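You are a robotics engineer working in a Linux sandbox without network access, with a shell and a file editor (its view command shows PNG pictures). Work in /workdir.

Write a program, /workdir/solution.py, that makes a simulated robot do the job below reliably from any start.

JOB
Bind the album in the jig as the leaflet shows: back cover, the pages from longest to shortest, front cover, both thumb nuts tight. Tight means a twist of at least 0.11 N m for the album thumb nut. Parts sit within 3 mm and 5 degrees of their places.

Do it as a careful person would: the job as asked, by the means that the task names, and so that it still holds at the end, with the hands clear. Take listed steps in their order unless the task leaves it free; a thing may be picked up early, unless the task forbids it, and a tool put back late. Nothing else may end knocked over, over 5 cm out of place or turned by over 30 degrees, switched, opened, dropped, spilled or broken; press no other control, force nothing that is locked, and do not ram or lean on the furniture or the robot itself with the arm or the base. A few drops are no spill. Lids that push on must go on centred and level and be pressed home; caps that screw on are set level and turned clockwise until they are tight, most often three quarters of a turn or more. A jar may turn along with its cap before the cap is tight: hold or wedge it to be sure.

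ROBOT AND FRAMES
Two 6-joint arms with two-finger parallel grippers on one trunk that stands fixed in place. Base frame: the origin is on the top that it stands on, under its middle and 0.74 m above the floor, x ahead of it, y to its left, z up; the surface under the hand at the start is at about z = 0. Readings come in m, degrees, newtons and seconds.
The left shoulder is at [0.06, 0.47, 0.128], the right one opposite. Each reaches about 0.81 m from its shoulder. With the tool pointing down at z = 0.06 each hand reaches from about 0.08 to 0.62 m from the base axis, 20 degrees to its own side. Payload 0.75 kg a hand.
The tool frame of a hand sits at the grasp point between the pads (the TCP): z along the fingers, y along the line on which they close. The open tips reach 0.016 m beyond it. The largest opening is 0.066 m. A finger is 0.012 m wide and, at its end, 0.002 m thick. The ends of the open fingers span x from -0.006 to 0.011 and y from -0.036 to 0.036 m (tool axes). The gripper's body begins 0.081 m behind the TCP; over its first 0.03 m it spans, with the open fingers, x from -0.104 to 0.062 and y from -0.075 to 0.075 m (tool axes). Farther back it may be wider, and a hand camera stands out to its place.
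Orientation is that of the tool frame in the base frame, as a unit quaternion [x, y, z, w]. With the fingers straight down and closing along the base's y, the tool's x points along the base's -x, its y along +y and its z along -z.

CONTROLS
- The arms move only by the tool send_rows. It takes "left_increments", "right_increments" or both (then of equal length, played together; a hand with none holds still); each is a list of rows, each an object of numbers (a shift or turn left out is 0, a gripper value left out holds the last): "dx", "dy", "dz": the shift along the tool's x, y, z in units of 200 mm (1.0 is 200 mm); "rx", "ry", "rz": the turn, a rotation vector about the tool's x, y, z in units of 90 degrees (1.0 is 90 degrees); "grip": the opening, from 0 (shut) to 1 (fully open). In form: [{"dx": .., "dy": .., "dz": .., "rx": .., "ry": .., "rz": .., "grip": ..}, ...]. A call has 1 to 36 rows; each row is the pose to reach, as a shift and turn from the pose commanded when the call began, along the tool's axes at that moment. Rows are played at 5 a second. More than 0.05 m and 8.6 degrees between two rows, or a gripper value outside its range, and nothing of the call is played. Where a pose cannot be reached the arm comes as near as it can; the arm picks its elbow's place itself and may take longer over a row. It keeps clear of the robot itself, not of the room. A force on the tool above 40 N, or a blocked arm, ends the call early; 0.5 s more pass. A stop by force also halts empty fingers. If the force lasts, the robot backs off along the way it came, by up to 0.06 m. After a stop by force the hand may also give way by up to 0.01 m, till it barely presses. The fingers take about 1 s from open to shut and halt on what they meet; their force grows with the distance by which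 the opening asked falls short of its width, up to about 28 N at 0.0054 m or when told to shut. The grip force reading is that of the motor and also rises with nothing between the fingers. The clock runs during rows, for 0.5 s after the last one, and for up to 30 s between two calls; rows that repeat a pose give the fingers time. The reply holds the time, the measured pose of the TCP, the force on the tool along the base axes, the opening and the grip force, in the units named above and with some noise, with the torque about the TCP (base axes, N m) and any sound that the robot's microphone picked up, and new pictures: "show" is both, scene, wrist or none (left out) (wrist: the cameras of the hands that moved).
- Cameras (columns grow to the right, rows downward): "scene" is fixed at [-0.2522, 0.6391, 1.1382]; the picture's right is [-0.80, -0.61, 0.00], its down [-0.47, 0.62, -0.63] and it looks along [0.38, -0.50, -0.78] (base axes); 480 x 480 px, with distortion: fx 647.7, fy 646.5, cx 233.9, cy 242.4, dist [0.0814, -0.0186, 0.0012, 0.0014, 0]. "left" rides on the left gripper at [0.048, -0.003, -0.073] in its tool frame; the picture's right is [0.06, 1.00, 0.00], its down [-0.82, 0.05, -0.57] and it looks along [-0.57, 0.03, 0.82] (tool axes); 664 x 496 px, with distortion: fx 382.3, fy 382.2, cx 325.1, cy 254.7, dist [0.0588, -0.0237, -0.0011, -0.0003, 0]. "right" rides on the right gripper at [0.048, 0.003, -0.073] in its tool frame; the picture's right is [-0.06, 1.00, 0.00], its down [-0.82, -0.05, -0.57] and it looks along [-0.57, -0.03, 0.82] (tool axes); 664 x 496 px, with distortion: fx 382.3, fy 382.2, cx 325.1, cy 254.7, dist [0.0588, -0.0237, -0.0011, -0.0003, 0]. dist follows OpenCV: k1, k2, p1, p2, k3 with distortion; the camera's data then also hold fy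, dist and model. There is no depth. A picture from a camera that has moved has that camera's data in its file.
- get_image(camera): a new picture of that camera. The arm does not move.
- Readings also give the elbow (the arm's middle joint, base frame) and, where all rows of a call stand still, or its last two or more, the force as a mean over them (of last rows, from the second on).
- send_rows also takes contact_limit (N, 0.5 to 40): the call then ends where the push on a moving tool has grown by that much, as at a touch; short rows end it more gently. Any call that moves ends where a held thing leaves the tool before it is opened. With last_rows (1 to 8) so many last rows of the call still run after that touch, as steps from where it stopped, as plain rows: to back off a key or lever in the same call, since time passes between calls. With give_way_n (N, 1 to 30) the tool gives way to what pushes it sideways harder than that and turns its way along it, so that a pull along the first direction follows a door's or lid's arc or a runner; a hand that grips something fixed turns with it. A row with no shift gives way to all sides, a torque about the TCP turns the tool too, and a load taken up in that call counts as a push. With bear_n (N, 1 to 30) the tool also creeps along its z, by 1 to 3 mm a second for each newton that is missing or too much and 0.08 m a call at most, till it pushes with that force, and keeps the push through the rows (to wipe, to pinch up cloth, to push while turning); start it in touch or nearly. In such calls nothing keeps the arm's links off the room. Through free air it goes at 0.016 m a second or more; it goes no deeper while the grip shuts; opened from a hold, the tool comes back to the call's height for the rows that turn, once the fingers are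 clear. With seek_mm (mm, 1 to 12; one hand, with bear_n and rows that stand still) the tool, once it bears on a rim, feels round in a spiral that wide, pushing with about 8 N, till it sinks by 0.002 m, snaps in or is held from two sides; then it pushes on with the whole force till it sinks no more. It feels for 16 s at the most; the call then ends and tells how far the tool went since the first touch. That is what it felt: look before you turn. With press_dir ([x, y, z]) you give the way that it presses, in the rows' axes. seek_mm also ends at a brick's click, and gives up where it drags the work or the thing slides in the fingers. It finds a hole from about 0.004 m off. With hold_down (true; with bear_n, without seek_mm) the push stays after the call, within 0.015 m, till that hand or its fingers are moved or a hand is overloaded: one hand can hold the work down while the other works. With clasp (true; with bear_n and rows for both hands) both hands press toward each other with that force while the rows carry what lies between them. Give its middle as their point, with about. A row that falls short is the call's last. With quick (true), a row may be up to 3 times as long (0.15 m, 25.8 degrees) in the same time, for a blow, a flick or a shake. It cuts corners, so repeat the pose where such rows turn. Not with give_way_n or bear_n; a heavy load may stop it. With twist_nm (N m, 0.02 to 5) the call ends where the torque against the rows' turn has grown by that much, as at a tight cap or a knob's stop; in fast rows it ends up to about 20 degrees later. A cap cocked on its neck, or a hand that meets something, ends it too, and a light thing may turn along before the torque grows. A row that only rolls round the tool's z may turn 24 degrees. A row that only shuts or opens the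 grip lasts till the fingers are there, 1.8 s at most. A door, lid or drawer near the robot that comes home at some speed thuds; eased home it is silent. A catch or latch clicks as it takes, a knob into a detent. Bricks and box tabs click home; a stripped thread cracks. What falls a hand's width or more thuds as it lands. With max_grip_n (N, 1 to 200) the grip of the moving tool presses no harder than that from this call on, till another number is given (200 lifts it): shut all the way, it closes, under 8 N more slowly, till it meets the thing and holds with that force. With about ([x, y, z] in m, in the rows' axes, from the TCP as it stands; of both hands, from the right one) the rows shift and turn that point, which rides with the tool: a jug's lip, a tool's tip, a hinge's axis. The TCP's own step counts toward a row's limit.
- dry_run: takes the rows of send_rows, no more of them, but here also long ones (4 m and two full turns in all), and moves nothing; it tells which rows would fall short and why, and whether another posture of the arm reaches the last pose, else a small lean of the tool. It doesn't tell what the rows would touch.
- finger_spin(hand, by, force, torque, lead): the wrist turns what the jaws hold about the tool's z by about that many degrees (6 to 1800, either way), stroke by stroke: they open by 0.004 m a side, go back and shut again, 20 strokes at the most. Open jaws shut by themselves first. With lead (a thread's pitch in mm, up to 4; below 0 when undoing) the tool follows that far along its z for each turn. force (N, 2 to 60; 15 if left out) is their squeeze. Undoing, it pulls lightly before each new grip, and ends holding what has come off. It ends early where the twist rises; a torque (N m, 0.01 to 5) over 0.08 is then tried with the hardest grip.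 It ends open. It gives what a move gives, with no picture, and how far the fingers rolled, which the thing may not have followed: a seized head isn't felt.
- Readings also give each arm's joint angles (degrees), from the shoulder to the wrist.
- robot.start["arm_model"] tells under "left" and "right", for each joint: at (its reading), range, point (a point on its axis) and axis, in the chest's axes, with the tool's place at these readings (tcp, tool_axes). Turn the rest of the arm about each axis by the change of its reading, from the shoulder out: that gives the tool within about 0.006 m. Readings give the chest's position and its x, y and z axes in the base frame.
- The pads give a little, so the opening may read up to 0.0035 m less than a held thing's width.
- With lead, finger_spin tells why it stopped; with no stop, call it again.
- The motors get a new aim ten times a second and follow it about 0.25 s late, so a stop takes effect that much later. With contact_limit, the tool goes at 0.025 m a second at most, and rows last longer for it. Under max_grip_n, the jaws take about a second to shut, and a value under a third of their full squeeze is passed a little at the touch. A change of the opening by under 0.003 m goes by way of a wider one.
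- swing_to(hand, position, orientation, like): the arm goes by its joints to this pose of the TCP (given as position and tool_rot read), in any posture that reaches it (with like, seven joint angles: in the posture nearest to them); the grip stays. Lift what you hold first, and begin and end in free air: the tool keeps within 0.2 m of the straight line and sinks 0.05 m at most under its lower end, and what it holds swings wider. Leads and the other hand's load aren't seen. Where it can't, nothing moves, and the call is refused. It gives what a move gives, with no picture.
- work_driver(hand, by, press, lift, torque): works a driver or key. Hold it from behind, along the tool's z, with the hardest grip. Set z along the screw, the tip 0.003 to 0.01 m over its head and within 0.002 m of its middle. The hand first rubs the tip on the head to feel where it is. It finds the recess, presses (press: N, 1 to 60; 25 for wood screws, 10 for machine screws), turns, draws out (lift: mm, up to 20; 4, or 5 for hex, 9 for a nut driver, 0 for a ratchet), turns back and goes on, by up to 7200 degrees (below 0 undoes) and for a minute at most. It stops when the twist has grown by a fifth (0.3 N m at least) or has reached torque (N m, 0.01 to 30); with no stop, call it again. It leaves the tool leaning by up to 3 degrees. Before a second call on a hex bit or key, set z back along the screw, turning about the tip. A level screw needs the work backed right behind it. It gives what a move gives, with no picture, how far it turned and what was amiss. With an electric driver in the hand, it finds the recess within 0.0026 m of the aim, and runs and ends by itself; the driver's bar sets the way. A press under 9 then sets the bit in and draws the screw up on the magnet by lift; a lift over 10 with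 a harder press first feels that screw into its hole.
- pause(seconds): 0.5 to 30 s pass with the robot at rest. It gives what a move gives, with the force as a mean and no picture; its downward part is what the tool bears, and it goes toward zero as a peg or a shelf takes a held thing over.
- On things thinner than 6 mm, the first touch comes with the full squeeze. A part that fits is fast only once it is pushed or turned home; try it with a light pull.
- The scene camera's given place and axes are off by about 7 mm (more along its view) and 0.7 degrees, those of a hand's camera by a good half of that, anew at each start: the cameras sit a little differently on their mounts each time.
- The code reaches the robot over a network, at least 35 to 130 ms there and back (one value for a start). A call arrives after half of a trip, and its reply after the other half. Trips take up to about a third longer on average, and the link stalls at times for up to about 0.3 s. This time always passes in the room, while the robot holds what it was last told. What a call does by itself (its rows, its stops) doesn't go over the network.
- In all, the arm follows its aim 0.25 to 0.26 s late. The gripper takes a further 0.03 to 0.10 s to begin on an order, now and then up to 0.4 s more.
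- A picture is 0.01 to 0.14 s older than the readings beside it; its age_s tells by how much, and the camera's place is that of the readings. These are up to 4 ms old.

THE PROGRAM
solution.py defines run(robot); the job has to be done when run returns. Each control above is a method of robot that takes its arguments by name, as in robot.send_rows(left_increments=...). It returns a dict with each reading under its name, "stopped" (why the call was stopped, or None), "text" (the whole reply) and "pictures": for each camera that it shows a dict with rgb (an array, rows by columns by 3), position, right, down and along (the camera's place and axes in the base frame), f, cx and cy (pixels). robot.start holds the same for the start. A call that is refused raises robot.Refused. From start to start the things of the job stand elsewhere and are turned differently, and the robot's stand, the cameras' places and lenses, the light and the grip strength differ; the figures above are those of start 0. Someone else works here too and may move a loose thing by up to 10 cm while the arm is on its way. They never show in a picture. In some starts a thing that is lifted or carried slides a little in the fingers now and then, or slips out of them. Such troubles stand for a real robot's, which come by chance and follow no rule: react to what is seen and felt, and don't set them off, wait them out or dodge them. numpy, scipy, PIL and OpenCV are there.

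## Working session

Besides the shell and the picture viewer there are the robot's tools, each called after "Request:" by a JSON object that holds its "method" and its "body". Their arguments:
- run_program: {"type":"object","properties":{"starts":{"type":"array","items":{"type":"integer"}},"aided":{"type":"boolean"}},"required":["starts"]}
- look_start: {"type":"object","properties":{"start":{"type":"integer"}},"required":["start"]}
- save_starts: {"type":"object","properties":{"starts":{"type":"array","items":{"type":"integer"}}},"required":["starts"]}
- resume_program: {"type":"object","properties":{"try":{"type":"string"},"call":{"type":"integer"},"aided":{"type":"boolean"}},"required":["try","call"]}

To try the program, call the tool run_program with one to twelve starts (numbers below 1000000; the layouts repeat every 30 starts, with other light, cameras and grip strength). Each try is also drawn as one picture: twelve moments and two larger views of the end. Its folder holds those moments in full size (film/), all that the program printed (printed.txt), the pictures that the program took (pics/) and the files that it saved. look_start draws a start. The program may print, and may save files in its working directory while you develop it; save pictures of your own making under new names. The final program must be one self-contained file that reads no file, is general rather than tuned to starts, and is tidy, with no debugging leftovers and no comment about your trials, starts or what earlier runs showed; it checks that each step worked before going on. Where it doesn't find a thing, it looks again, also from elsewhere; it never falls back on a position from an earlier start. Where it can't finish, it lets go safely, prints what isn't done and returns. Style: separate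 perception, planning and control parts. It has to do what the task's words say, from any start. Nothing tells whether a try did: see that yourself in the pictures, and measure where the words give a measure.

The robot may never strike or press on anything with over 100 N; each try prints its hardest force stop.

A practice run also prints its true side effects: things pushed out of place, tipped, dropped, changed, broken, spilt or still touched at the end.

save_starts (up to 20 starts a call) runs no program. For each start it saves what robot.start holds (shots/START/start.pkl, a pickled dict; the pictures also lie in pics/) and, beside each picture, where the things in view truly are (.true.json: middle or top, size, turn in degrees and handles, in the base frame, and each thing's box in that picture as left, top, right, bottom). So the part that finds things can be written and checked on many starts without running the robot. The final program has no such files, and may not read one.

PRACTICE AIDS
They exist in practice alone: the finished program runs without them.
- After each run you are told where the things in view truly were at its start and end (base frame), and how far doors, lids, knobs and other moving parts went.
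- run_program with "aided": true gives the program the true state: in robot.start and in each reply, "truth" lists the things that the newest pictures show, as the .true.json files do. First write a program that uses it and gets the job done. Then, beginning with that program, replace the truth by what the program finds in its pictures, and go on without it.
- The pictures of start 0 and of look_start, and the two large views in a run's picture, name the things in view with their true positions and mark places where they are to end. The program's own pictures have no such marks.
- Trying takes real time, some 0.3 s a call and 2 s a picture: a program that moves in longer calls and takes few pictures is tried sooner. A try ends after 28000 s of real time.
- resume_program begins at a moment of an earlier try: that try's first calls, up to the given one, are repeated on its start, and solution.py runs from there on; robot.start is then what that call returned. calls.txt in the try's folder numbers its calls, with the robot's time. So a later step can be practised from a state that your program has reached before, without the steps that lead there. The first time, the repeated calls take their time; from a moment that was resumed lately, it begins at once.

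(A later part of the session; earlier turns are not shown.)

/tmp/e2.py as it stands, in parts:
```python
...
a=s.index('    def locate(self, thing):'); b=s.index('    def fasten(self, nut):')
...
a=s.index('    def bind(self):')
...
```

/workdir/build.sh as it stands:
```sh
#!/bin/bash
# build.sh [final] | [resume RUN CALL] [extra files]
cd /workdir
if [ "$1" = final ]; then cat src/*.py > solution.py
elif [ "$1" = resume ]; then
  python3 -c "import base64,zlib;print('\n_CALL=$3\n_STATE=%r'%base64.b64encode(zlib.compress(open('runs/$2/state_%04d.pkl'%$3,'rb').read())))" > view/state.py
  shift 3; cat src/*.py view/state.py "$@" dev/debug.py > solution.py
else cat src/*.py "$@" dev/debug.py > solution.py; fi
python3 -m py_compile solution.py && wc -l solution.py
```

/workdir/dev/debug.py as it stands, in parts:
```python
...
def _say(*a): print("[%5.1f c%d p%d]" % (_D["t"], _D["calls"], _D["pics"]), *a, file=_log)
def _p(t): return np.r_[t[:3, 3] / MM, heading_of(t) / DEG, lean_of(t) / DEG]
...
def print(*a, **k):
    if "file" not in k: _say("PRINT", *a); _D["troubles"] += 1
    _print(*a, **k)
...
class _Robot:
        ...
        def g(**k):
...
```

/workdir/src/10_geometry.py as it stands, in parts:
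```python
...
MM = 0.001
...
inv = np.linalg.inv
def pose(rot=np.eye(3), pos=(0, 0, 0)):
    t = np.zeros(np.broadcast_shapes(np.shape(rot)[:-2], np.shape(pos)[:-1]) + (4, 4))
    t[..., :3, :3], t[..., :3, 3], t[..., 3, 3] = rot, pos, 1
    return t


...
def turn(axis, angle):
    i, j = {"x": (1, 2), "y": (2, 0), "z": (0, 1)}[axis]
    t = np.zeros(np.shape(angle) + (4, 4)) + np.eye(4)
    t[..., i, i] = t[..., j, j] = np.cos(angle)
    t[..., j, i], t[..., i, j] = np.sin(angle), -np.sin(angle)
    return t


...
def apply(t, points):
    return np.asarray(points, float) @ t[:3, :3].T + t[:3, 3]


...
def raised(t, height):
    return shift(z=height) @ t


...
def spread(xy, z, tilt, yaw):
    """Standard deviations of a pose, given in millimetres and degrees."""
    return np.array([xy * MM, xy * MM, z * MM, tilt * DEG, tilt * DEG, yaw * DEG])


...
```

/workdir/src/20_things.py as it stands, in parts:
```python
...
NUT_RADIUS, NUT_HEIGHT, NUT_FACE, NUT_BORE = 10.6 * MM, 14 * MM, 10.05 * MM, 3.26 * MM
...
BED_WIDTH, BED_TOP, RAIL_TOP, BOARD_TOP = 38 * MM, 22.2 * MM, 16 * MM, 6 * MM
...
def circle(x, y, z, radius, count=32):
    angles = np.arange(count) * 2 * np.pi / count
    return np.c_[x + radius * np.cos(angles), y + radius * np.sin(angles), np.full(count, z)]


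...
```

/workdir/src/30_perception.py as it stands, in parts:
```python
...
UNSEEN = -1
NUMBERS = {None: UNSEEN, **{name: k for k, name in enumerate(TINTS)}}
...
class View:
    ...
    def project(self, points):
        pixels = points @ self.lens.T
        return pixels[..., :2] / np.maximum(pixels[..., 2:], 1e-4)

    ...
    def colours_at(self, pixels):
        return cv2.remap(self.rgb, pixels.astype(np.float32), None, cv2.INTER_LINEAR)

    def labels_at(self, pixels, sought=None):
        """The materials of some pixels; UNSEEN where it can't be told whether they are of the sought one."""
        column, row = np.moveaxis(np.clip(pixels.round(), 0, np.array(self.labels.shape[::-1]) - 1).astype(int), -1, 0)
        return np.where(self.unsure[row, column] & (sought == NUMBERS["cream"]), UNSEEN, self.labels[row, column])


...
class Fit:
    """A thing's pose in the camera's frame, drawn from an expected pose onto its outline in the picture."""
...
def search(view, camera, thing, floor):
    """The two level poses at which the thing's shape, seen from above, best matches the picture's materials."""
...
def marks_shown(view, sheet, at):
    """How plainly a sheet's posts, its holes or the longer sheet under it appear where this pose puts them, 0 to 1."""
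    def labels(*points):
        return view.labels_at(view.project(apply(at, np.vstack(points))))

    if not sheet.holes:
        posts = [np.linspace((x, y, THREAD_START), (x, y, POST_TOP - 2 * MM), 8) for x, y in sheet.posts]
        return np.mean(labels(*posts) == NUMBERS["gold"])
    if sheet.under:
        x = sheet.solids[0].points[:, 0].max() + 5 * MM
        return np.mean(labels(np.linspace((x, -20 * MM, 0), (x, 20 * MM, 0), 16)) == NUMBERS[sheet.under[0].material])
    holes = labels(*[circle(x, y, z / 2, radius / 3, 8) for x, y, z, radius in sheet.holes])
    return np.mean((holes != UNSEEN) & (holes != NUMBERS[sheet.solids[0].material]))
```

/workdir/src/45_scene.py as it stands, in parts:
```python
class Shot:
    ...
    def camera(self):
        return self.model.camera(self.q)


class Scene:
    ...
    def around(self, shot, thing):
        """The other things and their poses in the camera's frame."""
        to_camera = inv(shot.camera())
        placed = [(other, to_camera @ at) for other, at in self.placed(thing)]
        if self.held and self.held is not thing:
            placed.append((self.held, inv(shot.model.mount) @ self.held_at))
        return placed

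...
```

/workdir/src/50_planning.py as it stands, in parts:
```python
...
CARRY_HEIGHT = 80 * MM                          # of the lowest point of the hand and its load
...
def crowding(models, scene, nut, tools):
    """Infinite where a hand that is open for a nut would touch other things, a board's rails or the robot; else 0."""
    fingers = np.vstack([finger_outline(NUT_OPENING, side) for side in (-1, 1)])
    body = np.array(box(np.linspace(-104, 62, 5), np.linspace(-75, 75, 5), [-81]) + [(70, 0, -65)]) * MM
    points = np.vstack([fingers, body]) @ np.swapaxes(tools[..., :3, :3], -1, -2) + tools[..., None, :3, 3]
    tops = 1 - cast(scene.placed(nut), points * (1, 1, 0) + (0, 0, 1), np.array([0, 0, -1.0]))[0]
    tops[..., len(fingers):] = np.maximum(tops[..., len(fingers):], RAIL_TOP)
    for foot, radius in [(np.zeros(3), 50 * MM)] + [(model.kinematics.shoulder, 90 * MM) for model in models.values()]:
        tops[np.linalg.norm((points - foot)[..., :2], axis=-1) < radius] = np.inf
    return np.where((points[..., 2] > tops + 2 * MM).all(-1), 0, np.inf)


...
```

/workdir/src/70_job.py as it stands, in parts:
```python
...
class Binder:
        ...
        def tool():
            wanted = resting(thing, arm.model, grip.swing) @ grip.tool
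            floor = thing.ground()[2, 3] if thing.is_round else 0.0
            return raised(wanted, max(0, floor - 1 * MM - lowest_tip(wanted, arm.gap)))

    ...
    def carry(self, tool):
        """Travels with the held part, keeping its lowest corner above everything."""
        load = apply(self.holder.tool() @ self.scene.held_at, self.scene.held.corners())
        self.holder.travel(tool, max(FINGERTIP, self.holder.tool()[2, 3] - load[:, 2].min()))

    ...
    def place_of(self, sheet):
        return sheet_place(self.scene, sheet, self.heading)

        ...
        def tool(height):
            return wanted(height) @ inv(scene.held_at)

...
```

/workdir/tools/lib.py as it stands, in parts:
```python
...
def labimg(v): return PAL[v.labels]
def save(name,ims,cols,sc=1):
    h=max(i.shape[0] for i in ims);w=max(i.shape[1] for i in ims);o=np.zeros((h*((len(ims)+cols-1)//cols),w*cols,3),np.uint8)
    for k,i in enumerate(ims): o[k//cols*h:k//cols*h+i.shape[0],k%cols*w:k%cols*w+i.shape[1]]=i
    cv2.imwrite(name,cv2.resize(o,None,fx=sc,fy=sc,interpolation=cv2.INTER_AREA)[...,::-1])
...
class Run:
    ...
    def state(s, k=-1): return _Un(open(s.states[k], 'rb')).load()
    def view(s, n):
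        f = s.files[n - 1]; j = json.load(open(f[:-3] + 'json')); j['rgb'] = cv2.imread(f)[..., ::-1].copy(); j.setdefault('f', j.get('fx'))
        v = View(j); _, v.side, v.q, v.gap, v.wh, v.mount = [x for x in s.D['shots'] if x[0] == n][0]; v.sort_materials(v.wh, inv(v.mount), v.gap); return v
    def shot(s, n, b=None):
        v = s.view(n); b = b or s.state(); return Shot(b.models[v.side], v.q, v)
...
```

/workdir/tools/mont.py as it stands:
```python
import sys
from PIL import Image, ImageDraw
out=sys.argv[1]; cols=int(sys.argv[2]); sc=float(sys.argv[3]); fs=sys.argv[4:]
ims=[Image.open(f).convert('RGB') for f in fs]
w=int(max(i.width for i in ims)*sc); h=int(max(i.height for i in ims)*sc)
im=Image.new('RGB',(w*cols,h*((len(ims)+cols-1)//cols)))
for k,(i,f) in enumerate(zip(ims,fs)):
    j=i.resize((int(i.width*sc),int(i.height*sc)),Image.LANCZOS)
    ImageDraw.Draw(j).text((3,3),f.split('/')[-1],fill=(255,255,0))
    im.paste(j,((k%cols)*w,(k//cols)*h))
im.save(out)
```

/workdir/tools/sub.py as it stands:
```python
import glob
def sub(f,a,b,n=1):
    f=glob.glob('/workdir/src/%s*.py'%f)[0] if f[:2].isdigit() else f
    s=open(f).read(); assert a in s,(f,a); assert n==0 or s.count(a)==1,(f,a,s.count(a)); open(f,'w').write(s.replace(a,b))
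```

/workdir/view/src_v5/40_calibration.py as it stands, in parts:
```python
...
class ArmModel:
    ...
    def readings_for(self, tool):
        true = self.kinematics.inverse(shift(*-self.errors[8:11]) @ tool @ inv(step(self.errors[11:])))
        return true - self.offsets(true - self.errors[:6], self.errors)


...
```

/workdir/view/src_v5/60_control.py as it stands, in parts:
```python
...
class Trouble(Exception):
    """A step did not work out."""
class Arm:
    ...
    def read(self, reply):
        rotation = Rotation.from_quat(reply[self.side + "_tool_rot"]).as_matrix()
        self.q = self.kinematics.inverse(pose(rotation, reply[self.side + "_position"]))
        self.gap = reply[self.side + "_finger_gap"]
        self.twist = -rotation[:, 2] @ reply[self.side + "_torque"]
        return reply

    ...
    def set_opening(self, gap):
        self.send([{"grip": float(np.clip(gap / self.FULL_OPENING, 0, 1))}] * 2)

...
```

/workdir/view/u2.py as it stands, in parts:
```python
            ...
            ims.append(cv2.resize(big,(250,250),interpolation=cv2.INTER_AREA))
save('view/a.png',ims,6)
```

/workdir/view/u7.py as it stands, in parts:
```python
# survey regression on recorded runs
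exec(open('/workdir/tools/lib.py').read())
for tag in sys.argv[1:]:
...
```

```bash
cd /workdir; for s in 3 26 85; do echo == $s; grep "TOPPLED\|TURNED\|RIGHTED\|FAILED\|PRINT" runs/036_start$s/log.txt | sed 's/ thumb nut//; s/  */ /g' | cut -c1-120; done; python3 tools/mont.py view/m.png 4 0.7 runs/036_start85/film/*.png | tail -1; ls runs/036_start85/film | head -3
```

```text
== 3
[139.5 c61 p12] TOPPLED first [ 214.59 -119.15 1.22 128.57 88.89] z axis [-1. 0.04 0.02]
[147.8 c64 p13] PRINT the first is not seen where it was
[167.7 c71 p15] PRINT the first has moved
[219.9 c103 p19] TURNED first [ 205.63 -124.48 9.42 -1.02 0. ] z axis [-0. -0. 1.]
[219.9 c103 p19] RIGHTED
[277.7 c133 p21] TOPPLED second [205.46 278.01 13.89 121.6 89.1 ] z axis [0.68 0.73 0.02]
[334.0 c160 p23] TOPPLED second [211.77 288.63 19.15 179.94 0. ] z axis [-0. 0. -1.]
[394.4 c195 p27] TURNED second [217.06 284.91 14.04 135.65 88.5 ] z axis [-0.82 -0.58 0.03]
[453.9 c226 p31] TURNED second [210.9 277.89 5.05 -0.71 0. ] z axis [ 0. -0. 1.]
[453.9 c226 p31] RIGHTED
[508.6 c253 p33] TOPPLED first [ 218.1 -119.27 4.34 72.78 89.32] z axis [-0.99 0.1 -0.01]
[561.6 c280 p35] TOPPLED first [ 211.41 -121.85 22.76 179.96 0. ] z axis [-0. 0. -1.]
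[618.2 c312 p39] TURNED first [ 194.05 -111.82 12.75 114.19 85.15] z axis [ 0.78 -0.62 -0.08]
[676.8 c344 p43] TURNED first [ 204.06 -124.73 10. -1.26 0. ] z axis [-0. -0. 1.]
[676.8 c344 p43] RIGHTED
[732.8 c372 p45] TOPPLED second [205.23 271.82 14.12 -35.46 89.43] z axis [0.69 0.72 0.01]
[791.6 c403 p49] TURNED second [210.4 276.51 5.29 -0.68 0. ] z axis [ 0. -0. 1.]
[791.6 c403 p49] RIGHTED
== 26
[142.2 c60 p12] TOPPLED first [ 271.66 -143.93 13.49 146.92 86.61] z axis [-0.7 0.71 0.06]
[200.1 c92 p16] TURNED first [ 268.69 -145.97 5.73 -1.06 0. ] z axis [ 0. -0. 1.]
[200.1 c92 p16] RIGHTED
[259.8 c122 p19] TOPPLED second [230.66 292.96 18.99 -54.29 89.72] z axis [ 0.72 0.69 -0. ]
[316.6 c149 p21] TOPPLED second [239.08 299.99 17.67 179.17 0. ] z axis [-0. 0. -1.]
[372.6 c180 p25] TURNED second [244.46 296.09 14.02 -60.6 87.77] z axis [-0.59 -0.81 0.04]
[434.0 c213 p29] TURNED second [238.99 286.96 6.7 1.49 0. ] z axis [-0. -0. 1.]
[434.0 c213 p29] RIGHTED
[487.3 c240 p31] TOPPLED first [ 278.87 -142.21 12.83 120.34 86.83] z axis [-0.68 0.73 0.06]
[537.7 c264 p33] TOPPLED first [ 269.31 -134.32 21.92 179.36 0. ] z axis [ 0. 0. -1.]
[593.6 c294 p37] TURNED first [ 283.19 -141.54 0.64 0.75 84.65] z axis [-0.98 0.16 -0.09]
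[605.0 c297 p38] PRINT the first lies another way than it seemed
[610.0 c300 p39] PRINT the first lies another way than it seemed
[664.1 c332 p43] TURNED first [ 267.39 -146.18 5.69 -1.15 0. ] z axis [-0. -0. 1.]
[664.1 c332 p43] RIGHTED
[718.7 c359 p45] TOPPLED second [235.04 280.97 15.05 102.11 88.52] z axis [0.71 0.7 0.03]
[778.6 c392 p49] TURNED second [238.59 290.67 6.23 1.49 0. ] z axis [-0. -0. 1.]
[778.6 c392 p49] RIGHTED
== 85
[143.8 c62 p13] TOPPLED first [ 183.6 -260.91 17.38 102.09 89.68] z axis [-1. 0.01 0.01]
[200.2 c94 p17] TURNED first [ 177.89 -261.27 7.47 0.32 0. ] z axis [-0. -0. 1.]
[200.2 c94 p17] RIGHTED
[254.1 c122 p19] TOPPLED second [193.84 181.16 7.96 3.52 83.41] z axis [0.99 0.03 0.11]
[307.7 c149 p21] TOPPLED second [208.28 181.95 19.82 179.91 0. ] z axis [-0. 0. -1.]
[368.6 c182 p26] TURNED second [ 204.97 175.23 14.84 -134.02 84.61] z axis [-0.98 0.16 0.09]
[430.9 c214 p30] TURNED second [198.21 181.23 8.44 1.02 0. ] z axis [ 0. -0. 1.]
[430.9 c214 p30] RIGHTED
[492.6 c244 p33] TOPPLED first [ 185.41 -261.16 16.45 121.31 89.34] z axis [-1. -0. 0.01]
[549.5 c273 p35] TOPPLED first [ 179.99 -262.78 22.62 -179.67 0. ] z axis [-0. 0. -1.]
[605.9 c304 p39] TURNED first [ 155.57 -260.35 6.67 -0.07 0. ] z axis [ 0. -0. 1.]
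[605.9 c304 p39] RIGHTED
[659.9 c331 p41] TOPPLED second [192.23 176.98 11.13 -35.24 84.08] z axis [0.99 0.05 0.1 ]
[719.2 c362 p45] TURNED second [197.52 182.01 8.89 0.66 0. ] z axis [-0. 0. 1.]
[719.2 c362 p45] RIGHTED
00_0s.png
01_27s.png
02_53s.png
```

```bash
cd /workdir && python3 - <<'EOF'
exec(open('/workdir/tools/sub.py').read())
sub('50','np.maximum(tops[..., len(fingers):], RAIL_TOP)','np.maximum(tops[..., len(fingers):] + NUT_HEIGHT, RAIL_TOP)')
sub('50','np.linspace(-104, 62, 5), np.linspace(-75, 75, 5)','np.linspace(-104, 62, 7), np.linspace(-75, 75, 7)')
exec(open('/workdir/tools/lib.py').read())
r=Run('036_start26'); b=r.state(0); print([t.name for t in b.scene.things if not t.landmark])
ims=[]
for n in (1,5,2):
    s=r.shot(n,b); ims+=[s.view.rgb.astype(np.uint8),labimg(s.view)]
    th=b.scene.sheets[4]; cam=s.camera()
    for sc,at in search(s.view,cam,th,RAIL_TOP):
        for flip in (0,np.pi):
            f=Fit(s.view,th,inv(cam)@at@turn('z',flip),spread(10,20,6,6),[],(20,12,6,3,2)); print(n,round(sc,2),at[:2,3],f.share,f.count,marks_shown(s.view,th,f.at))
save('view/a.png',ims,2,0.75)
EOF
```

```text
['yellow page']
1 0.88 [ 0.4  -0.33] 1.0 80 0.1875
1 0.88 [ 0.4  -0.33] 1.0 80 0.0
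1 0.67 [ 0.38 -0.33] 1.0 80 0.125
1 0.67 [ 0.38 -0.33] 1.0 80 0.0
5 0.48 [ 0.4  -0.33] 1.0 54 0.0
5 0.48 [ 0.4  -0.33] 1.0 52 0.0
2 0.64 [ 0.4  -0.33] 1.0 45 0.0
2 0.64 [ 0.4  -0.33] 0.9787234042553191 46 0.0
2 0.53 [ 0.42 -0.33] 1.0 46 0.0
2 0.53 [ 0.42 -0.33] 0.9782608695652174 45 0.0
```

View /workdir/view/a.png

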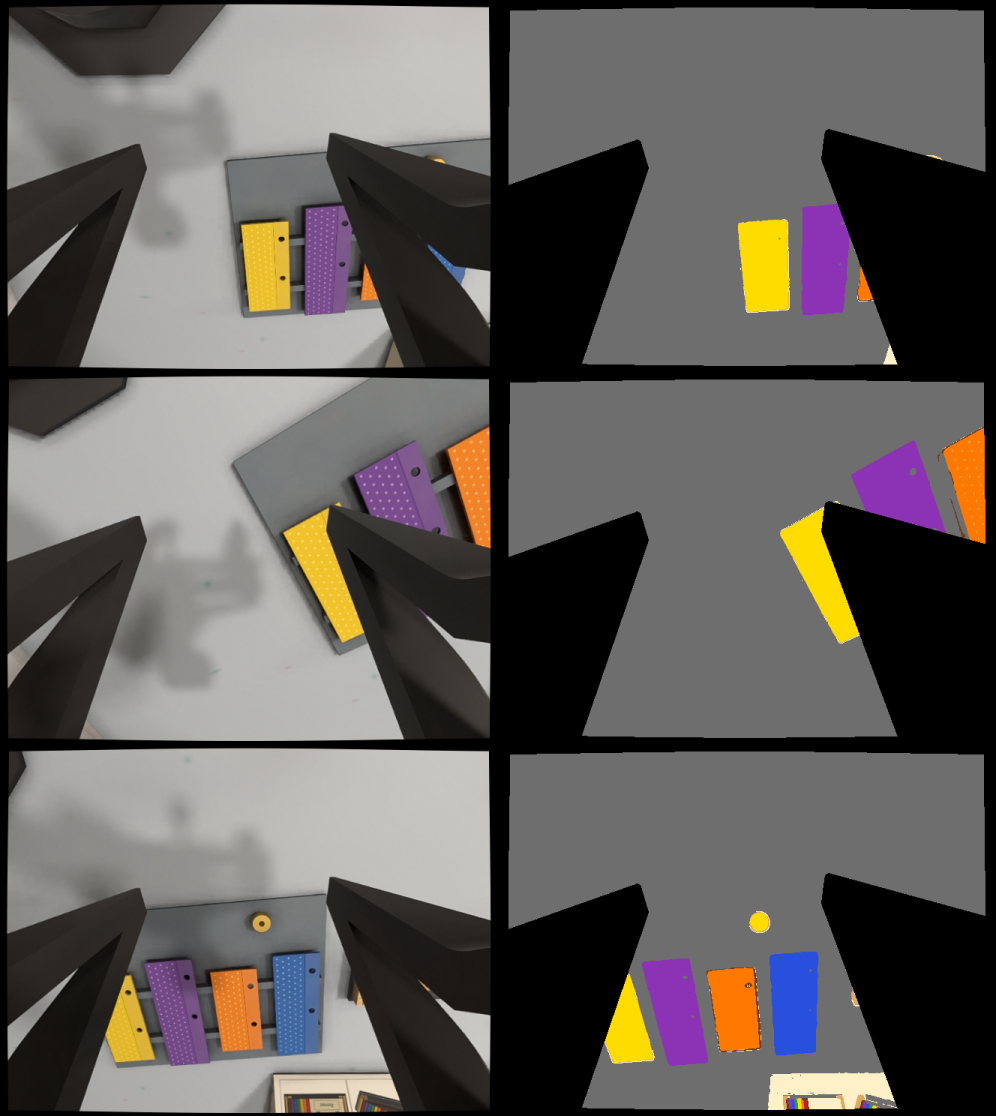

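```bash
cd /workdir && python3 - <<'EOF'
exec(open('/workdir/tools/sub.py').read())
sub('30','''    holes = labels(*[circle(x, y, z / 2, radius / 3, 8) for x, y, z, radius in sheet.holes])
    return np.mean((holes != UNSEEN) & (holes != NUMBERS[sheet.solids[0].material]))''','''    holes = np.vstack([circle(x, y, z / 2, radius / 3, 8) for x, y, z, radius in sheet.holes])
    inside, beside = view.colours_at(view.project(apply(at, [holes, holes + (12 * MM, 0, 0)]))).mean(-1)
    other = (labels(holes) != NUMBERS[sheet.solids[0].material]) | (inside < 0.6 * beside)
    return np.mean(other & (labels(holes) != UNSEEN))''')
EOF
cat > view/u8.py <<'EOF'
exec(open('/workdir/tools/lib.py').read())
new=marks_shown
def old(view,sheet,at):
    holes=view.labels_at(view.project(apply(at,np.vstack([circle(x, y, z / 2, radius / 3, 8) for x, y, z, radius in sheet.holes]))))
    return np.mean((holes != UNSEEN) & (holes != NUMBERS[sheet.solids[0].material]))
rows=[]
for tag in sys.argv[1:]:
    r=Run(tag); b=r.state(0)
    for n in range(1,11):
        s=r.shot(n,b)
        for th in b.scene.sheets[1:]:
            if not th.landmark: continue
            f=Fit(s.view,th,inv(s.camera())@th.pose,spread(4,4,3,3),b.scene.around(s,th))
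            if f.share>0.72 and f.count>60:
                fl=f.at@turn('z',np.pi); rows.append([g(s.view,th,f.at)-g(s.view,th,fl) for g in (old,new)])
rows=np.array(rows); print(len(rows),[np.histogram(c,[-1,-0.2,0,0.2,0.4,0.7,1.01])[0] for c in rows.T])
EOF
python3 view/u8.py 033_start{71,72,73,74,75,76,77,80,81,82,83,84} 036_start{3,26,85}
```

```text
308 [array([  0,   0,  31,  10,  69, 198]), array([  0,   0,   3,   0,  33, 272])]
```

```bash
cd /workdir && cat > dev/drop.py <<'EOF'


_LIMITS = (2200, 26)
_dropped = set()
_lay_in = Binder.lay_in
def _drop(b, arm, sheet, lean):
    k = b.scene.sheets.index(sheet)
    if k not in _dropped:
        _dropped.add(k)
        share = np.random.default_rng(int(abs(b.scene.album.pose[1, 3]) * 1e6) + k).uniform(0.1, 1.0)
        here = arm.tool(); there = raised(b.place_of(sheet), CARRY_HEIGHT + 5 * MM - sheet.seat) @ inv(b.scene.held_at)
        q = arm.model.readings_for(raised(here, there[2, 3] - here[2, 3])); q2 = arm.model.readings_for(there)
        mid = arm.model.tool(q + share * (q2 - q)); mid[:3, 3] = here[:3, 3] + share * (there - here)[:3, 3]; mid[2, 3] = there[2, 3]
        b.carry(mid); _say("DROP", sheet.name, round(share, 2), _p(arm.tool() @ b.scene.held_at))
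        arm.set_opening(arm.FULL_OPENING); arm.set_opening(0)
        raise Trouble("dropped on purpose")
    _lay_in(b, arm, sheet, lean)
Binder.lay_in = _drop
_init = Binder.__init__
def _init2(b, robot): _init(b, robot); b.to_do = list(b.scene.sheets)
Binder.__init__ = _init2
EOF
./build.sh dev/drop.py
```

```text
1974 solution.py
```

Request:
{"method": "run_program", "body": {"starts": [0,19,27,28]}}

```text
start 0: the program ran to its end; ended at 776 s after 367 calls; force stops 0; side effects: none; picture: runs/037_start0/film.png
truly, at the start (base frame, m): binding jig middle [0.299, -0.035, 0.013], turned 132.0 degrees; album back cover middle [0.321, 0.14, 0.034], turned -1.0 degrees; album page middle [0.318, -0.347, 0.018], turned 2.0 degrees; album page middle [0.313, -0.195, 0.018], turned 2.0 degrees; album page middle [0.323, 0.368, 0.018], turned -1.0 degrees; album page middle [0.321, -0.423, 0.018], turned 2.0 degrees; album page middle [0.316, -0.271, 0.018], turned 2.0 degrees; album page middle [0.322, 0.216, 0.018], turned -1.0 degrees; album front cover middle [0.322, 0.292, 0.018], turned -1.0 degrees; album thumb nut middle [0.199, 0.179, 0.013], turned -91.0 degrees; album thumb nut middle [0.192, -0.237, 0.013], turned -88.0 degrees; first album board middle [0.297, 0.254, 0.008], turned -91.0 degrees; album leaflet middle [0.564, -0.035, 0.133], turned -90.0 degrees; second album board middle [0.292, -0.31, 0.008], turned -88.0 degrees
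truly, at the end (base frame, m): binding jig middle [0.299, -0.035, 0.013], turned 132.0 degrees; album back cover middle [0.332, 0.056, 0.028], turned -33.0 degrees; album page middle [0.318, -0.347, 0.018], turned 2.0 degrees; album page middle [0.313, -0.195, 0.018], turned 2.0 degrees; album page middle [0.321, -0.423, 0.018], turned 2.0 degrees; album page middle [0.316, -0.271, 0.018], turned 2.0 degrees; album page middle [0.322, 0.216, 0.018], turned -1.0 degrees; album front cover middle [0.322, 0.292, 0.018], turned -1.0 degrees; album thumb nut middle [0.199, 0.179, 0.013], turned -91.0 degrees; album thumb nut middle [0.192, -0.237, 0.013], turned -88.0 degrees; second album board middle [0.292, -0.31, 0.008], turned -88.0 degrees; first album board middle [0.297, 0.254, 0.008], turned -91.0 degrees
dropped on purpose
the fingers did not get down to the back cover
the back cover is not seen where it was
the back cover is not found
the back cover is not found
the back cover is not found
the back cover is not found
not done: back cover, purple page, blue page, green page, yellow page, orange page, red page, front cover

start 19: the program ran to its end; ended at 335 s after 208 calls; force stops 0; side effects: none; picture: runs/037_start19/film.png
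truly, at the start (base frame, m): binding jig middle [0.285, -0.08, 0.013], turned -90.0 degrees; album back cover middle [0.31, 0.097, 0.034], turned -6.0 degrees; album page middle [0.324, -0.398, 0.018], turned -4.0 degrees; album page middle [0.334, -0.246, 0.018], turned -4.0 degrees; album page middle [0.335, 0.323, 0.018], turned -6.0 degrees; album page middle [0.319, -0.473, 0.018], turned -4.0 degrees; album page middle [0.329, -0.322, 0.018], turned -4.0 degrees; album page middle [0.318, 0.172, 0.018], turned -6.0 degrees; album front cover middle [0.326, 0.248, 0.018], turned -6.0 degrees; album thumb nut middle [0.193, 0.148, 0.013], turned -96.0 degrees; album thumb nut middle [0.21, -0.276, 0.013], turned -94.0 degrees; second album board middle [0.302, -0.358, 0.008], turned -94.0 degrees; album leaflet middle [0.567, -0.065, 0.133], turned -87.0 degrees; first album board middle [0.297, 0.213, 0.008], turned -96.0 degrees
truly, at the end (base frame, m): binding jig middle [0.285, -0.08, 0.013], turned -90.0 degrees; album back cover middle [0.286, -0.08, 0.04], turned -90.0 degrees; album page middle [0.261, -0.101, 0.029], turned -84.0 degrees; album page middle [0.334, -0.246, 0.018], turned -4.0 degrees; album page middle [0.335, 0.323, 0.018], turned -6.0 degrees; album page middle [0.319, -0.473, 0.018], turned -4.0 degrees; album page middle [0.329, -0.322, 0.018], turned -4.0 degrees; album page middle [0.318, 0.172, 0.018], turned -6.0 degrees; album front cover middle [0.326, 0.248, 0.018], turned -6.0 degrees; album thumb nut middle [0.193, 0.148, 0.013], turned -96.0 degrees; album thumb nut middle [0.21, -0.276, 0.013], turned -94.0 degrees; second album board middle [0.302, -0.358, 0.008], turned -94.0 degrees; first album board middle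 [0.297, 0.213, 0.008], turned -96.0 degrees
dropped on purpose
dropped on purpose
the fingers did not get down to the purple page
the fingers did not get down to the purple page
the fingers did not get down to the purple page
the fingers did not get down to the purple page
the fingers did not get down to the purple page
the fingers did not get down to the purple page
not done: purple page, blue page, green page, yellow page, orange page, red page, front cover

start 27: the program ran to its end; ended at 1212 s after 840 calls; force stops 0; side effects: none; picture: runs/037_start27/film.png
truly, at the start (base frame, m): binding jig middle [0.285, -0.03, 0.013], turned -90.0 degrees; album back cover middle [0.299, 0.147, 0.034], turned -6.0 degrees; album page middle [0.331, -0.37, 0.018], turned -4.0 degrees; album page middle [0.342, -0.218, 0.018], turned -4.0 degrees; album page middle [0.322, 0.373, 0.018], turned -6.0 degrees; album page middle [0.325, -0.445, 0.018], turned -4.0 degrees; album page middle [0.336, -0.294, 0.018], turned -4.0 degrees; album page middle [0.307, 0.222, 0.018], turned -6.0 degrees; album front cover middle [0.315, 0.298, 0.018], turned -6.0 degrees; album thumb nut middle [0.182, 0.197, 0.013], turned -96.0 degrees; album thumb nut middle [0.232, -0.261, 0.013], turned -15.0 degrees; first album board middle [0.286, 0.263, 0.008], turned -96.0 degrees; album leaflet middle [0.575, -0.014, 0.133], turned -93.0 degrees; second album board middle [0.309, -0.33, 0.008], turned -94.0 degrees
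truly, at the end (base frame, m): binding jig middle [0.282, -0.033, 0.013], turned -91.0 degrees; album back cover middle [0.283, -0.033, 0.04], turned -91.0 degrees; album page middle [0.284, -0.03, 0.028], turned -91.0 degrees; album page middle [0.284, -0.025, 0.031], turned -90.0 degrees; album page middle [0.283, -0.02, 0.034], turned -90.0 degrees; album page middle [0.283, -0.014, 0.037], turned -90.0 degrees; album page middle [0.283, -0.01, 0.04], turned -90.0 degrees; album page middle [0.283, -0.005, 0.043], turned -90.0 degrees; album front cover middle [0.335, 0.087, 0.018], turned -14.0 degrees; album thumb nut middle [0.184, 0.201, 0.013], turned -96.0 degrees; album thumb nut middle [0.235, -0.256, 0.013], turned -15.0 degrees; second album board middle [0.312, -0.325, 0.008], turned -94.0 degrees; first album board middle [0.289, 0.266, 0.008], turned -96.0 degrees
dropped on purpose
dropped on purpose
dropped on purpose
the fingers did not close on the blue page
the fingers did not get down to the blue page
dropped on purpose
dropped on purpose
dropped on purpose
dropped on purpose
dropped on purpose
the fingers did not get down to the front cover
the fingers did not get down to the front cover
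the fingers did not get down to the front cover
the fingers did not get down to the front cover
the left hand could not be lined up
the front cover has moved
not done: front cover

start 28: the program ran to its end; ended at 1100 s after 688 calls; force stops 0; side effects: none; picture: runs/037_start28/film.png
truly, at the start (base frame, m): binding jig middle [0.335, -0.03, 0.013], turned -90.0 degrees; album back cover middle [0.386, 0.133, 0.034], turned -2.0 degrees; album page middle [0.358, -0.345, 0.018], turned -1.0 degrees; album page middle [0.361, -0.193, 0.018], turned -1.0 degrees; album page middle [0.392, 0.361, 0.018], turned -2.0 degrees; album page middle [0.356, -0.421, 0.018], turned -1.0 degrees; album page middle [0.359, -0.269, 0.018], turned -1.0 degrees; album page middle [0.388, 0.209, 0.018], turned -2.0 degrees; album front cover middle [0.39, 0.285, 0.018], turned -2.0 degrees; album thumb nut middle [0.238, -0.229, 0.013], turned -91.0 degrees; second album board middle [0.333, -0.307, 0.008], turned -91.0 degrees; first album board middle [0.364, 0.248, 0.008], turned -92.0 degrees; album leaflet middle [0.62, -0.031, 0.133], turned -87.0 degrees
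truly, at the end (base frame, m): binding jig middle [0.335, -0.03, 0.013], turned -90.0 degrees; album back cover middle [0.334, -0.029, 0.04], turned -90.0 degrees; album page middle [0.335, -0.025, 0.028], turned -90.0 degrees; album page middle [0.335, -0.02, 0.031], turned -90.0 degrees; album page middle [0.335, -0.015, 0.034], turned -88.0 degrees; album page middle [0.333, -0.01, 0.037], turned -90.0 degrees; album page middle [0.335, -0.005, 0.04], turned -90.0 degrees; album page middle [0.334, 0.0, 0.043], turned -90.0 degrees; album front cover middle [0.335, 0.005, 0.046], turned -89.0 degrees; album thumb nut middle [0.246, 0.19, 0.013], turned 28.0 degrees; album thumb nut middle [0.238, -0.229, 0.013], turned -91.0 degrees; second album board middle [0.334, -0.307, 0.008], turned -91.0 degrees; first album board middle [0.363, 0.248, 0.008], turned -92.0 degrees
dropped on purpose
dropped on purpose
dropped on purpose
dropped on purpose
dropped on purpose
dropped on purpose
dropped on purpose
dropped on purpose
```

```bash
cd /workdir; grep -h -B3 "STOPPED.*held thing" runs/0{1,2,3}*/log.txt 2>/dev/null | grep -v "    fit" | cut -c1-140 | head -40; for s in 0 19 27; do echo == $s; grep "DROP\|PRINT\|PICK\|find.*\[" runs/037_start$s/log.txt | sed 's/  */ /g' | cut -c1-150 | tail -14; done
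```

```text
[850.9 c614 p2] roll 15 q6 59.03 lag 1.26 tz -0.405 [300.51 -74.17  65.39 177.82   1.24] F [-0.5, 1.5, 7.0] gap 0.0187
[852.0 c615 p2] roll 15 q6 74.34 lag 0.95 tz -0.312 [298.51 -72.41  65.4  162.53   1.22] F [-4.3, -2.2, 4.8] gap 0.0167
[853.1 c616 p2] roll 15 q6 89.81 lag 0.47 tz -0.192 [297.15 -68.73  65.43 147.42   0.72] F [-2.8, 1.6, 0.8] gap 0.0136
[854.4 c617 p2] send_rows {} STOPPED stopped in row 3 (right hand): the held thing left the tool; the commanded pose is now the measured one
--
[804.7 c576 p2] nut 0.97 68 [300.55 -76.24  50.43   0.01   2.44] in hand [-13.43  -6.13  16.47] cover 0.55 [285.82 -45.73  46.94 -91.02   1.
[804.7 c577 p3] [{'name': 'binding jig', 'centre': [0.282, -0.081, 0.013], 'size': [0.2, 0.084, 0.027], 'yaw': -90.0, 'tilt': 0, 'foot_top_z
[806.3 c578 p3]   opening r 0 -> 0.0133 32.8
[807.8 c579 p3] send_rows {'twist_nm': 0.07} STOPPED stopped in row 3 (right hand): the held thing left the tool; the commanded pose is now 
--
[840.9 c587 p19]   check_at True
[840.9 c587 p19]   on post [308.2  -75.67  48.44  -0.08   1.23] height 0.7 in hand [ 0.49 -0.12 20.72] off post [-0.06 -0.64 -8.83]
[842.6 c588 p19]   opening r 0 -> 0.0209 33.1
[846.5 c589 p19] send_rows {'quick': True, 'twist_nm': 0.11} STOPPED stopped in row 15 (right hand): the held thing left the tool; the comma
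--
[865.9 c604 p21]   check_at True
[865.9 c604 p21]   on post [308.24 -70.88  48.23  -0.04   0.93] height 0.5 in hand [ 1.74 -0.22 20.21] off post [-0.97 -1.33 -9.  ]
[867.4 c605 p21]   opening r 0 -> 0.0208 32.7
[871.2 c606 p21] send_rows {'quick': True, 'twist_nm': 0.11} STOPPED stopped in row 15 (right hand): the held thing left the tool; the comma
--
[782.8 c540 p100]   held True [ 21.6  -29.33   0.08 -93.7  -65.84  15.03]
[783.9 c541 p100] send_rows {} STOPPED stopped in row 1 (left hand): the held thing left the tool; the commanded pose is now the measured on
--
[996.5 c704 p111]   follow 1 q6 123.0 twist 0.280 None [ 305.24   28.08   70.75 -114.91    0.42] F [-3.2, 2.7, -0.8] gap 0.0202
[997.3 c705 p111]   follow 1 q6 108.1 twist 0.150 None [ 303.57   26.97   70.85 -130.14    0.39] F [-1.3, -1.1, 1.2] gap 0.0194
[998.0 c706 p111]   follow 1 q6 93.0 twist 0.109 None [ 301.7    26.01   70.84 -145.49    0.3 ] F [-3.6, 1.4, 2.6] gap 0.0176
[999.3 c707 p111] send_rows {'quick': True} STOPPED stopped in row 1 (left hand): the held thing left the tool; the commanded pose is now th
--
[319.7 c177 p37]   move l to [ 295.8   325.26   30.19 -177.22   10.  ] err [-0.07 -1.26  0.25  0.16 -0.11  0.19] F [0.7, -1.4, 3.2]
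[319.7 c177 p37]   lowered, left 0.3
[321.5 c178 p37]   opening l 0 -> 0.0548 21.8
[323.9 c179 p37] send_rows {} STOPPED stopped in row 4 (left hand): the held thing left the tool; the commanded pose is now the measured one
--
[1068.8 c680 p126]   move r to [ 208.02 -293.98   46.1  -130.33    0.02] err [-0.6   0.41  0.67 -0.16  0.15 -0.11] F [-0.7, -1.4, -4.6]
[1069.9 c682 p127]   held True [  1.54   0.14 -20.56  -0.02   0.71   0.11]
[1072.2 c683 p127] send_rows {} STOPPED stopped in row 6 (right hand): the held thing left the tool; the commanded pose is now the measured 
== 0
[ 69.6 c32 p10] find second thumb nut pic 3 [200.46 174. 9.59 -0.23 0. ]
[ 93.3 c35 p11] PICK back cover left [321.58 139.29 16. -0.25 0.01] grip [ 10.09 0. -13.39 0. -5. 0. ] cost 0.1 lean 0
[118.2 c54 p14] DROP back cover 0.68 [309.33 21.1 85.95 -32.48 0.38]
[121.2 c56 p14] PRINT dropped on purpose
[135.8 c65 p16] find back cover pic 16 [314.72 32.9 20.89 -34.14 43.82]
[135.8 c65 p16] PICK back cover left [314.72 32.9 20.89 -34.14 43.82] grip [ 9. 0. -12.5 0. 0. 0. ] cost 0.0 lean 0
[154.4 c76 p18] PRINT the fingers did not get down to the back cover
[154.4 c76 p18] PICK back cover left [313.98 32.97 22.91 -34.58 50.52] grip [ 9. 0. -12.5 0. 0. 0. ] cost 0.0 lean 0
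[157.2 c79 p19] PRINT the back cover is not seen where it was
[306.3 c150 p41] PRINT the back cover is not found
[460.7 c222 p63] PRINT the back cover is not found
[614.3 c294 p85] PRINT the back cover is not found
[767.9 c366 p107] PRINT the back cover is not found
[776.0 c367 p107] PRINT not done: back cover, purple page, blue page, green page, yellow page, orange page, red page, front cover
== 19
[247.0 c136 p28] find purple page pic 28 [292.09 -84.81 44.6 -87.65 39.74]
[247.0 c136 p28] PICK purple page right [292.09 -84.81 44.6 -87.65 39.74] grip [ 10.09 0. -12.52 7.85 0. -179.83] cost 0.3 lean 0
[263.9 c149 p30] PRINT the fingers did not get down to the purple page
[263.9 c149 p30] PICK purple page right [291.81 -85.2 44.45 -87.67 39.53] grip [ 10.09 0. -12.52 7.85 0. -179.83] cost 0.4 lean 0
[276.4 c160 p32] PRINT the fingers did not get down to the purple page
[276.4 c160 p32] PICK purple page right [293.57 -84.85 45.38 -88.79 41.42] grip [ 10.09 0. -12.52 7.85 0. -179.83] cost 0.4 lean 0
[287.6 c170 p34] PRINT the fingers did not get down to the purple page
[287.6 c170 p34] PICK purple page right [293.86 -84.81 45.45 -88.87 41.65] grip [ 10.09 0. -12.52 7.85 0. -179.83] cost 0.4 lean 0
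[300.9 c182 p36] PRINT the fingers did not get down to the purple page
[300.9 c182 p36] PICK purple page right [294.18 -84.52 45.63 -88.89 41.99] grip [ 10.09 0. -12.52 7.85 0. -179.83] cost 0.4 lean 0
[312.9 c193 p38] PRINT the fingers did not get down to the purple page
[312.9 c193 p38] PICK purple page right [294.69 -84.14 45.85 -88.97 42.52] grip [ 10.09 0. -12.52 7.85 0. -179.83] cost 0.4 lean 0
[327.1 c206 p40] PRINT the fingers did not get down to the purple page
[334.9 c208 p40] PRINT not done: purple page, blue page, green page, yellow page, orange page, red page, front cover
== 27
[1036.7 c710 p123] find front cover pic 123 [327.22 79.61 17.5 -33.34 25.75]
[1040.5 c713 p124] PICK front cover left [326.78 79.28 17.35 -33.37 25.65] grip [ -0. 0. -12.5 0. 0. 0. ] cost 0.0 lean 0
[1057.5 c726 p126] PRINT the fingers did not get down to the front cover
[1064.2 c730 p127] PICK front cover left [326.6 79.87 17.75 -33.39 25.74] grip [ -0. 0. -12.5 0. 0. 0. ] cost 0.0 lean 0
[1079.8 c742 p129] PRINT the fingers did not get down to the front cover
[1086.7 c746 p130] PICK front cover left [327.27 82.32 17.13 -31.89 24.13] grip [ -0. 0. -12.5 0. 0. 0. ] cost 0.0 lean 0
[1107.8 c763 p132] PRINT the fingers did not get down to the front cover
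[1114.7 c767 p133] PICK front cover left [324.95 82.81 19.16 -27.87 24.04] grip [ -0. 0. -12.5 0. 0. 0. ] cost 0.0 lean 0
[1130.6 c779 p135] PRINT the fingers did not get down to the front cover
[1137.5 c783 p136] PICK front cover left [325.77 83.07 17.21 -27.91 23.76] grip [ -0. 0. -12.5 0. 0. 0. ] cost 0.0 lean 0
[1188.8 c828 p138] PRINT the left hand could not be lined up
[1195.4 c832 p139] PICK front cover left [325.82 83.24 17.14 -27.79 23.64] grip [ -0. 0. -12.5 0. 0. 0. ] cost 0.0 lean 0
[1205.0 c838 p141] PRINT the front cover has moved
[1212.0 c840 p141] PRINT not done: front cover
```

```bash
cd /workdir && for s in 0 19 27; do grep -A12 "PICK" runs/037_start$s/log.txt | grep -o "p[0-9]*\]" | tail -1; done; grep -n "PICK" runs/037_start0/log.txt | cut -c1-60
```

```text
p19]
p40]
p141]
41:[ 93.3 c35 p11] PICK back cover left [321.58 139.29  16. 
77:[135.8 c65 p16] PICK back cover left [314.72  32.9   20.8
105:[154.4 c76 p18] PICK back cover left [313.98  32.97  22.
```

```bash
cd /workdir && python3 tools/mont.py view/m.png 3 0.7 runs/037_start0/fit_017.jpg runs/037_start19/fit_029.jpg runs/037_start27/fit_125.jpg runs/037_start0/fit_019.jpg $(ls runs/037_start19/film/*.png | tail -1) $(ls runs/037_start0/film/*.png | tail -1); grep "PICK" runs/037_start2[78]/log.txt runs/037_start19/log.txt | sed 's/  */ /g; s/grip.*//' | awk '{print $(NF-2), $NF}' | tr '\n' ';'; sed -n 77,105p runs/037_start0/log.txt | grep "move\|lowered" | cut -c1-170
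```

```text
15.99 0.01];-74.95 ];16. 0.01];-4.84 ];26.48 1.28];16.04 0.05];28.82 0.88];29.02 0.64];29.58 0.12];-4.19 ];16.01 0.01];19.77 0.37];16.04 0.01];18.82 0.43];15.91 0.04];-31.38 ];15.91 0.02];36.24 27.89];-10.06 ];15.99 0.03];17.35 25.65];17.75 25.74];17.13 24.13];19.16 24.04];17.21 23.76];17.14 23.64];16.02 0.01];24.25 6.13];16. 0.01];19.02 0.54];15.98 0.04];42.26 18.96];-0.85 ];15.98 0.02];18.07 2.23];-0.96 ];35.67 14.18];16.02 0.01];15.94 0.04];26.81 13.71];15.89 0.05];35.62 ];15.96 0.04];15.35 9.27];16. 0.02];22.54 26.69];16.02 0.01];44.6 39.74];44.45 39.53];45.38 41.42];45.45 41.65];45.63 41.99];45.85 42.52];[141.8 c66 p16]   move l to [312.05  45.17 104.08 145.86  43.82] err [-0.27  0.73  0.61  0.03  0.09  0.07] F [6.6, -7.3, -1.4]
[145.8 c69 p17]   move l to [311.72  44.85  61.94 145.66  43.68] err [ 2.51  0.13  0.73  0.15 -0.49  0.28] F [1.1, 0.8, 2.3]
[150.2 c72 p18]   move l to [312.07  46.    57.66 145.42  50.52] err [-1.72 -0.82 -0.03 -0.13  0.17 -0.01] F [0.5, -1.2, 1.9]
[151.3 c73 p18]   move l to [312.07  46.    52.87 145.42  50.52] err [-1.09  0.75 -0.76 -0.15  0.53 -0.07] F [-1.6, 0.4, 2.6]
[152.4 c74 p18]   move l to [312.07  46.    48.12 145.42  50.52] err [-0.65  0.75 -0.21 -0.01  0.54 -0.2 ] F [-1.8, 0.6, 2.5]
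[152.4 c74 p18]   lowered, left -0.2
[153.4 c75 p18]   move l to [312.07  46.    41.53 145.42  50.52] err [ 1.13 -1.18  5.59  0.49 -0.22  0.23] F [-1.6, 2.7, 8.2]
[154.4 c76 p18]   move l to [312.07  46.    41.14 145.42  50.52] err [ 1.38 -1.16  5.9   0.82 -0.49  0.43] F [0.5, 1.0, 10.3]
[154.4 c76 p18]   lowered, left 11.9
```

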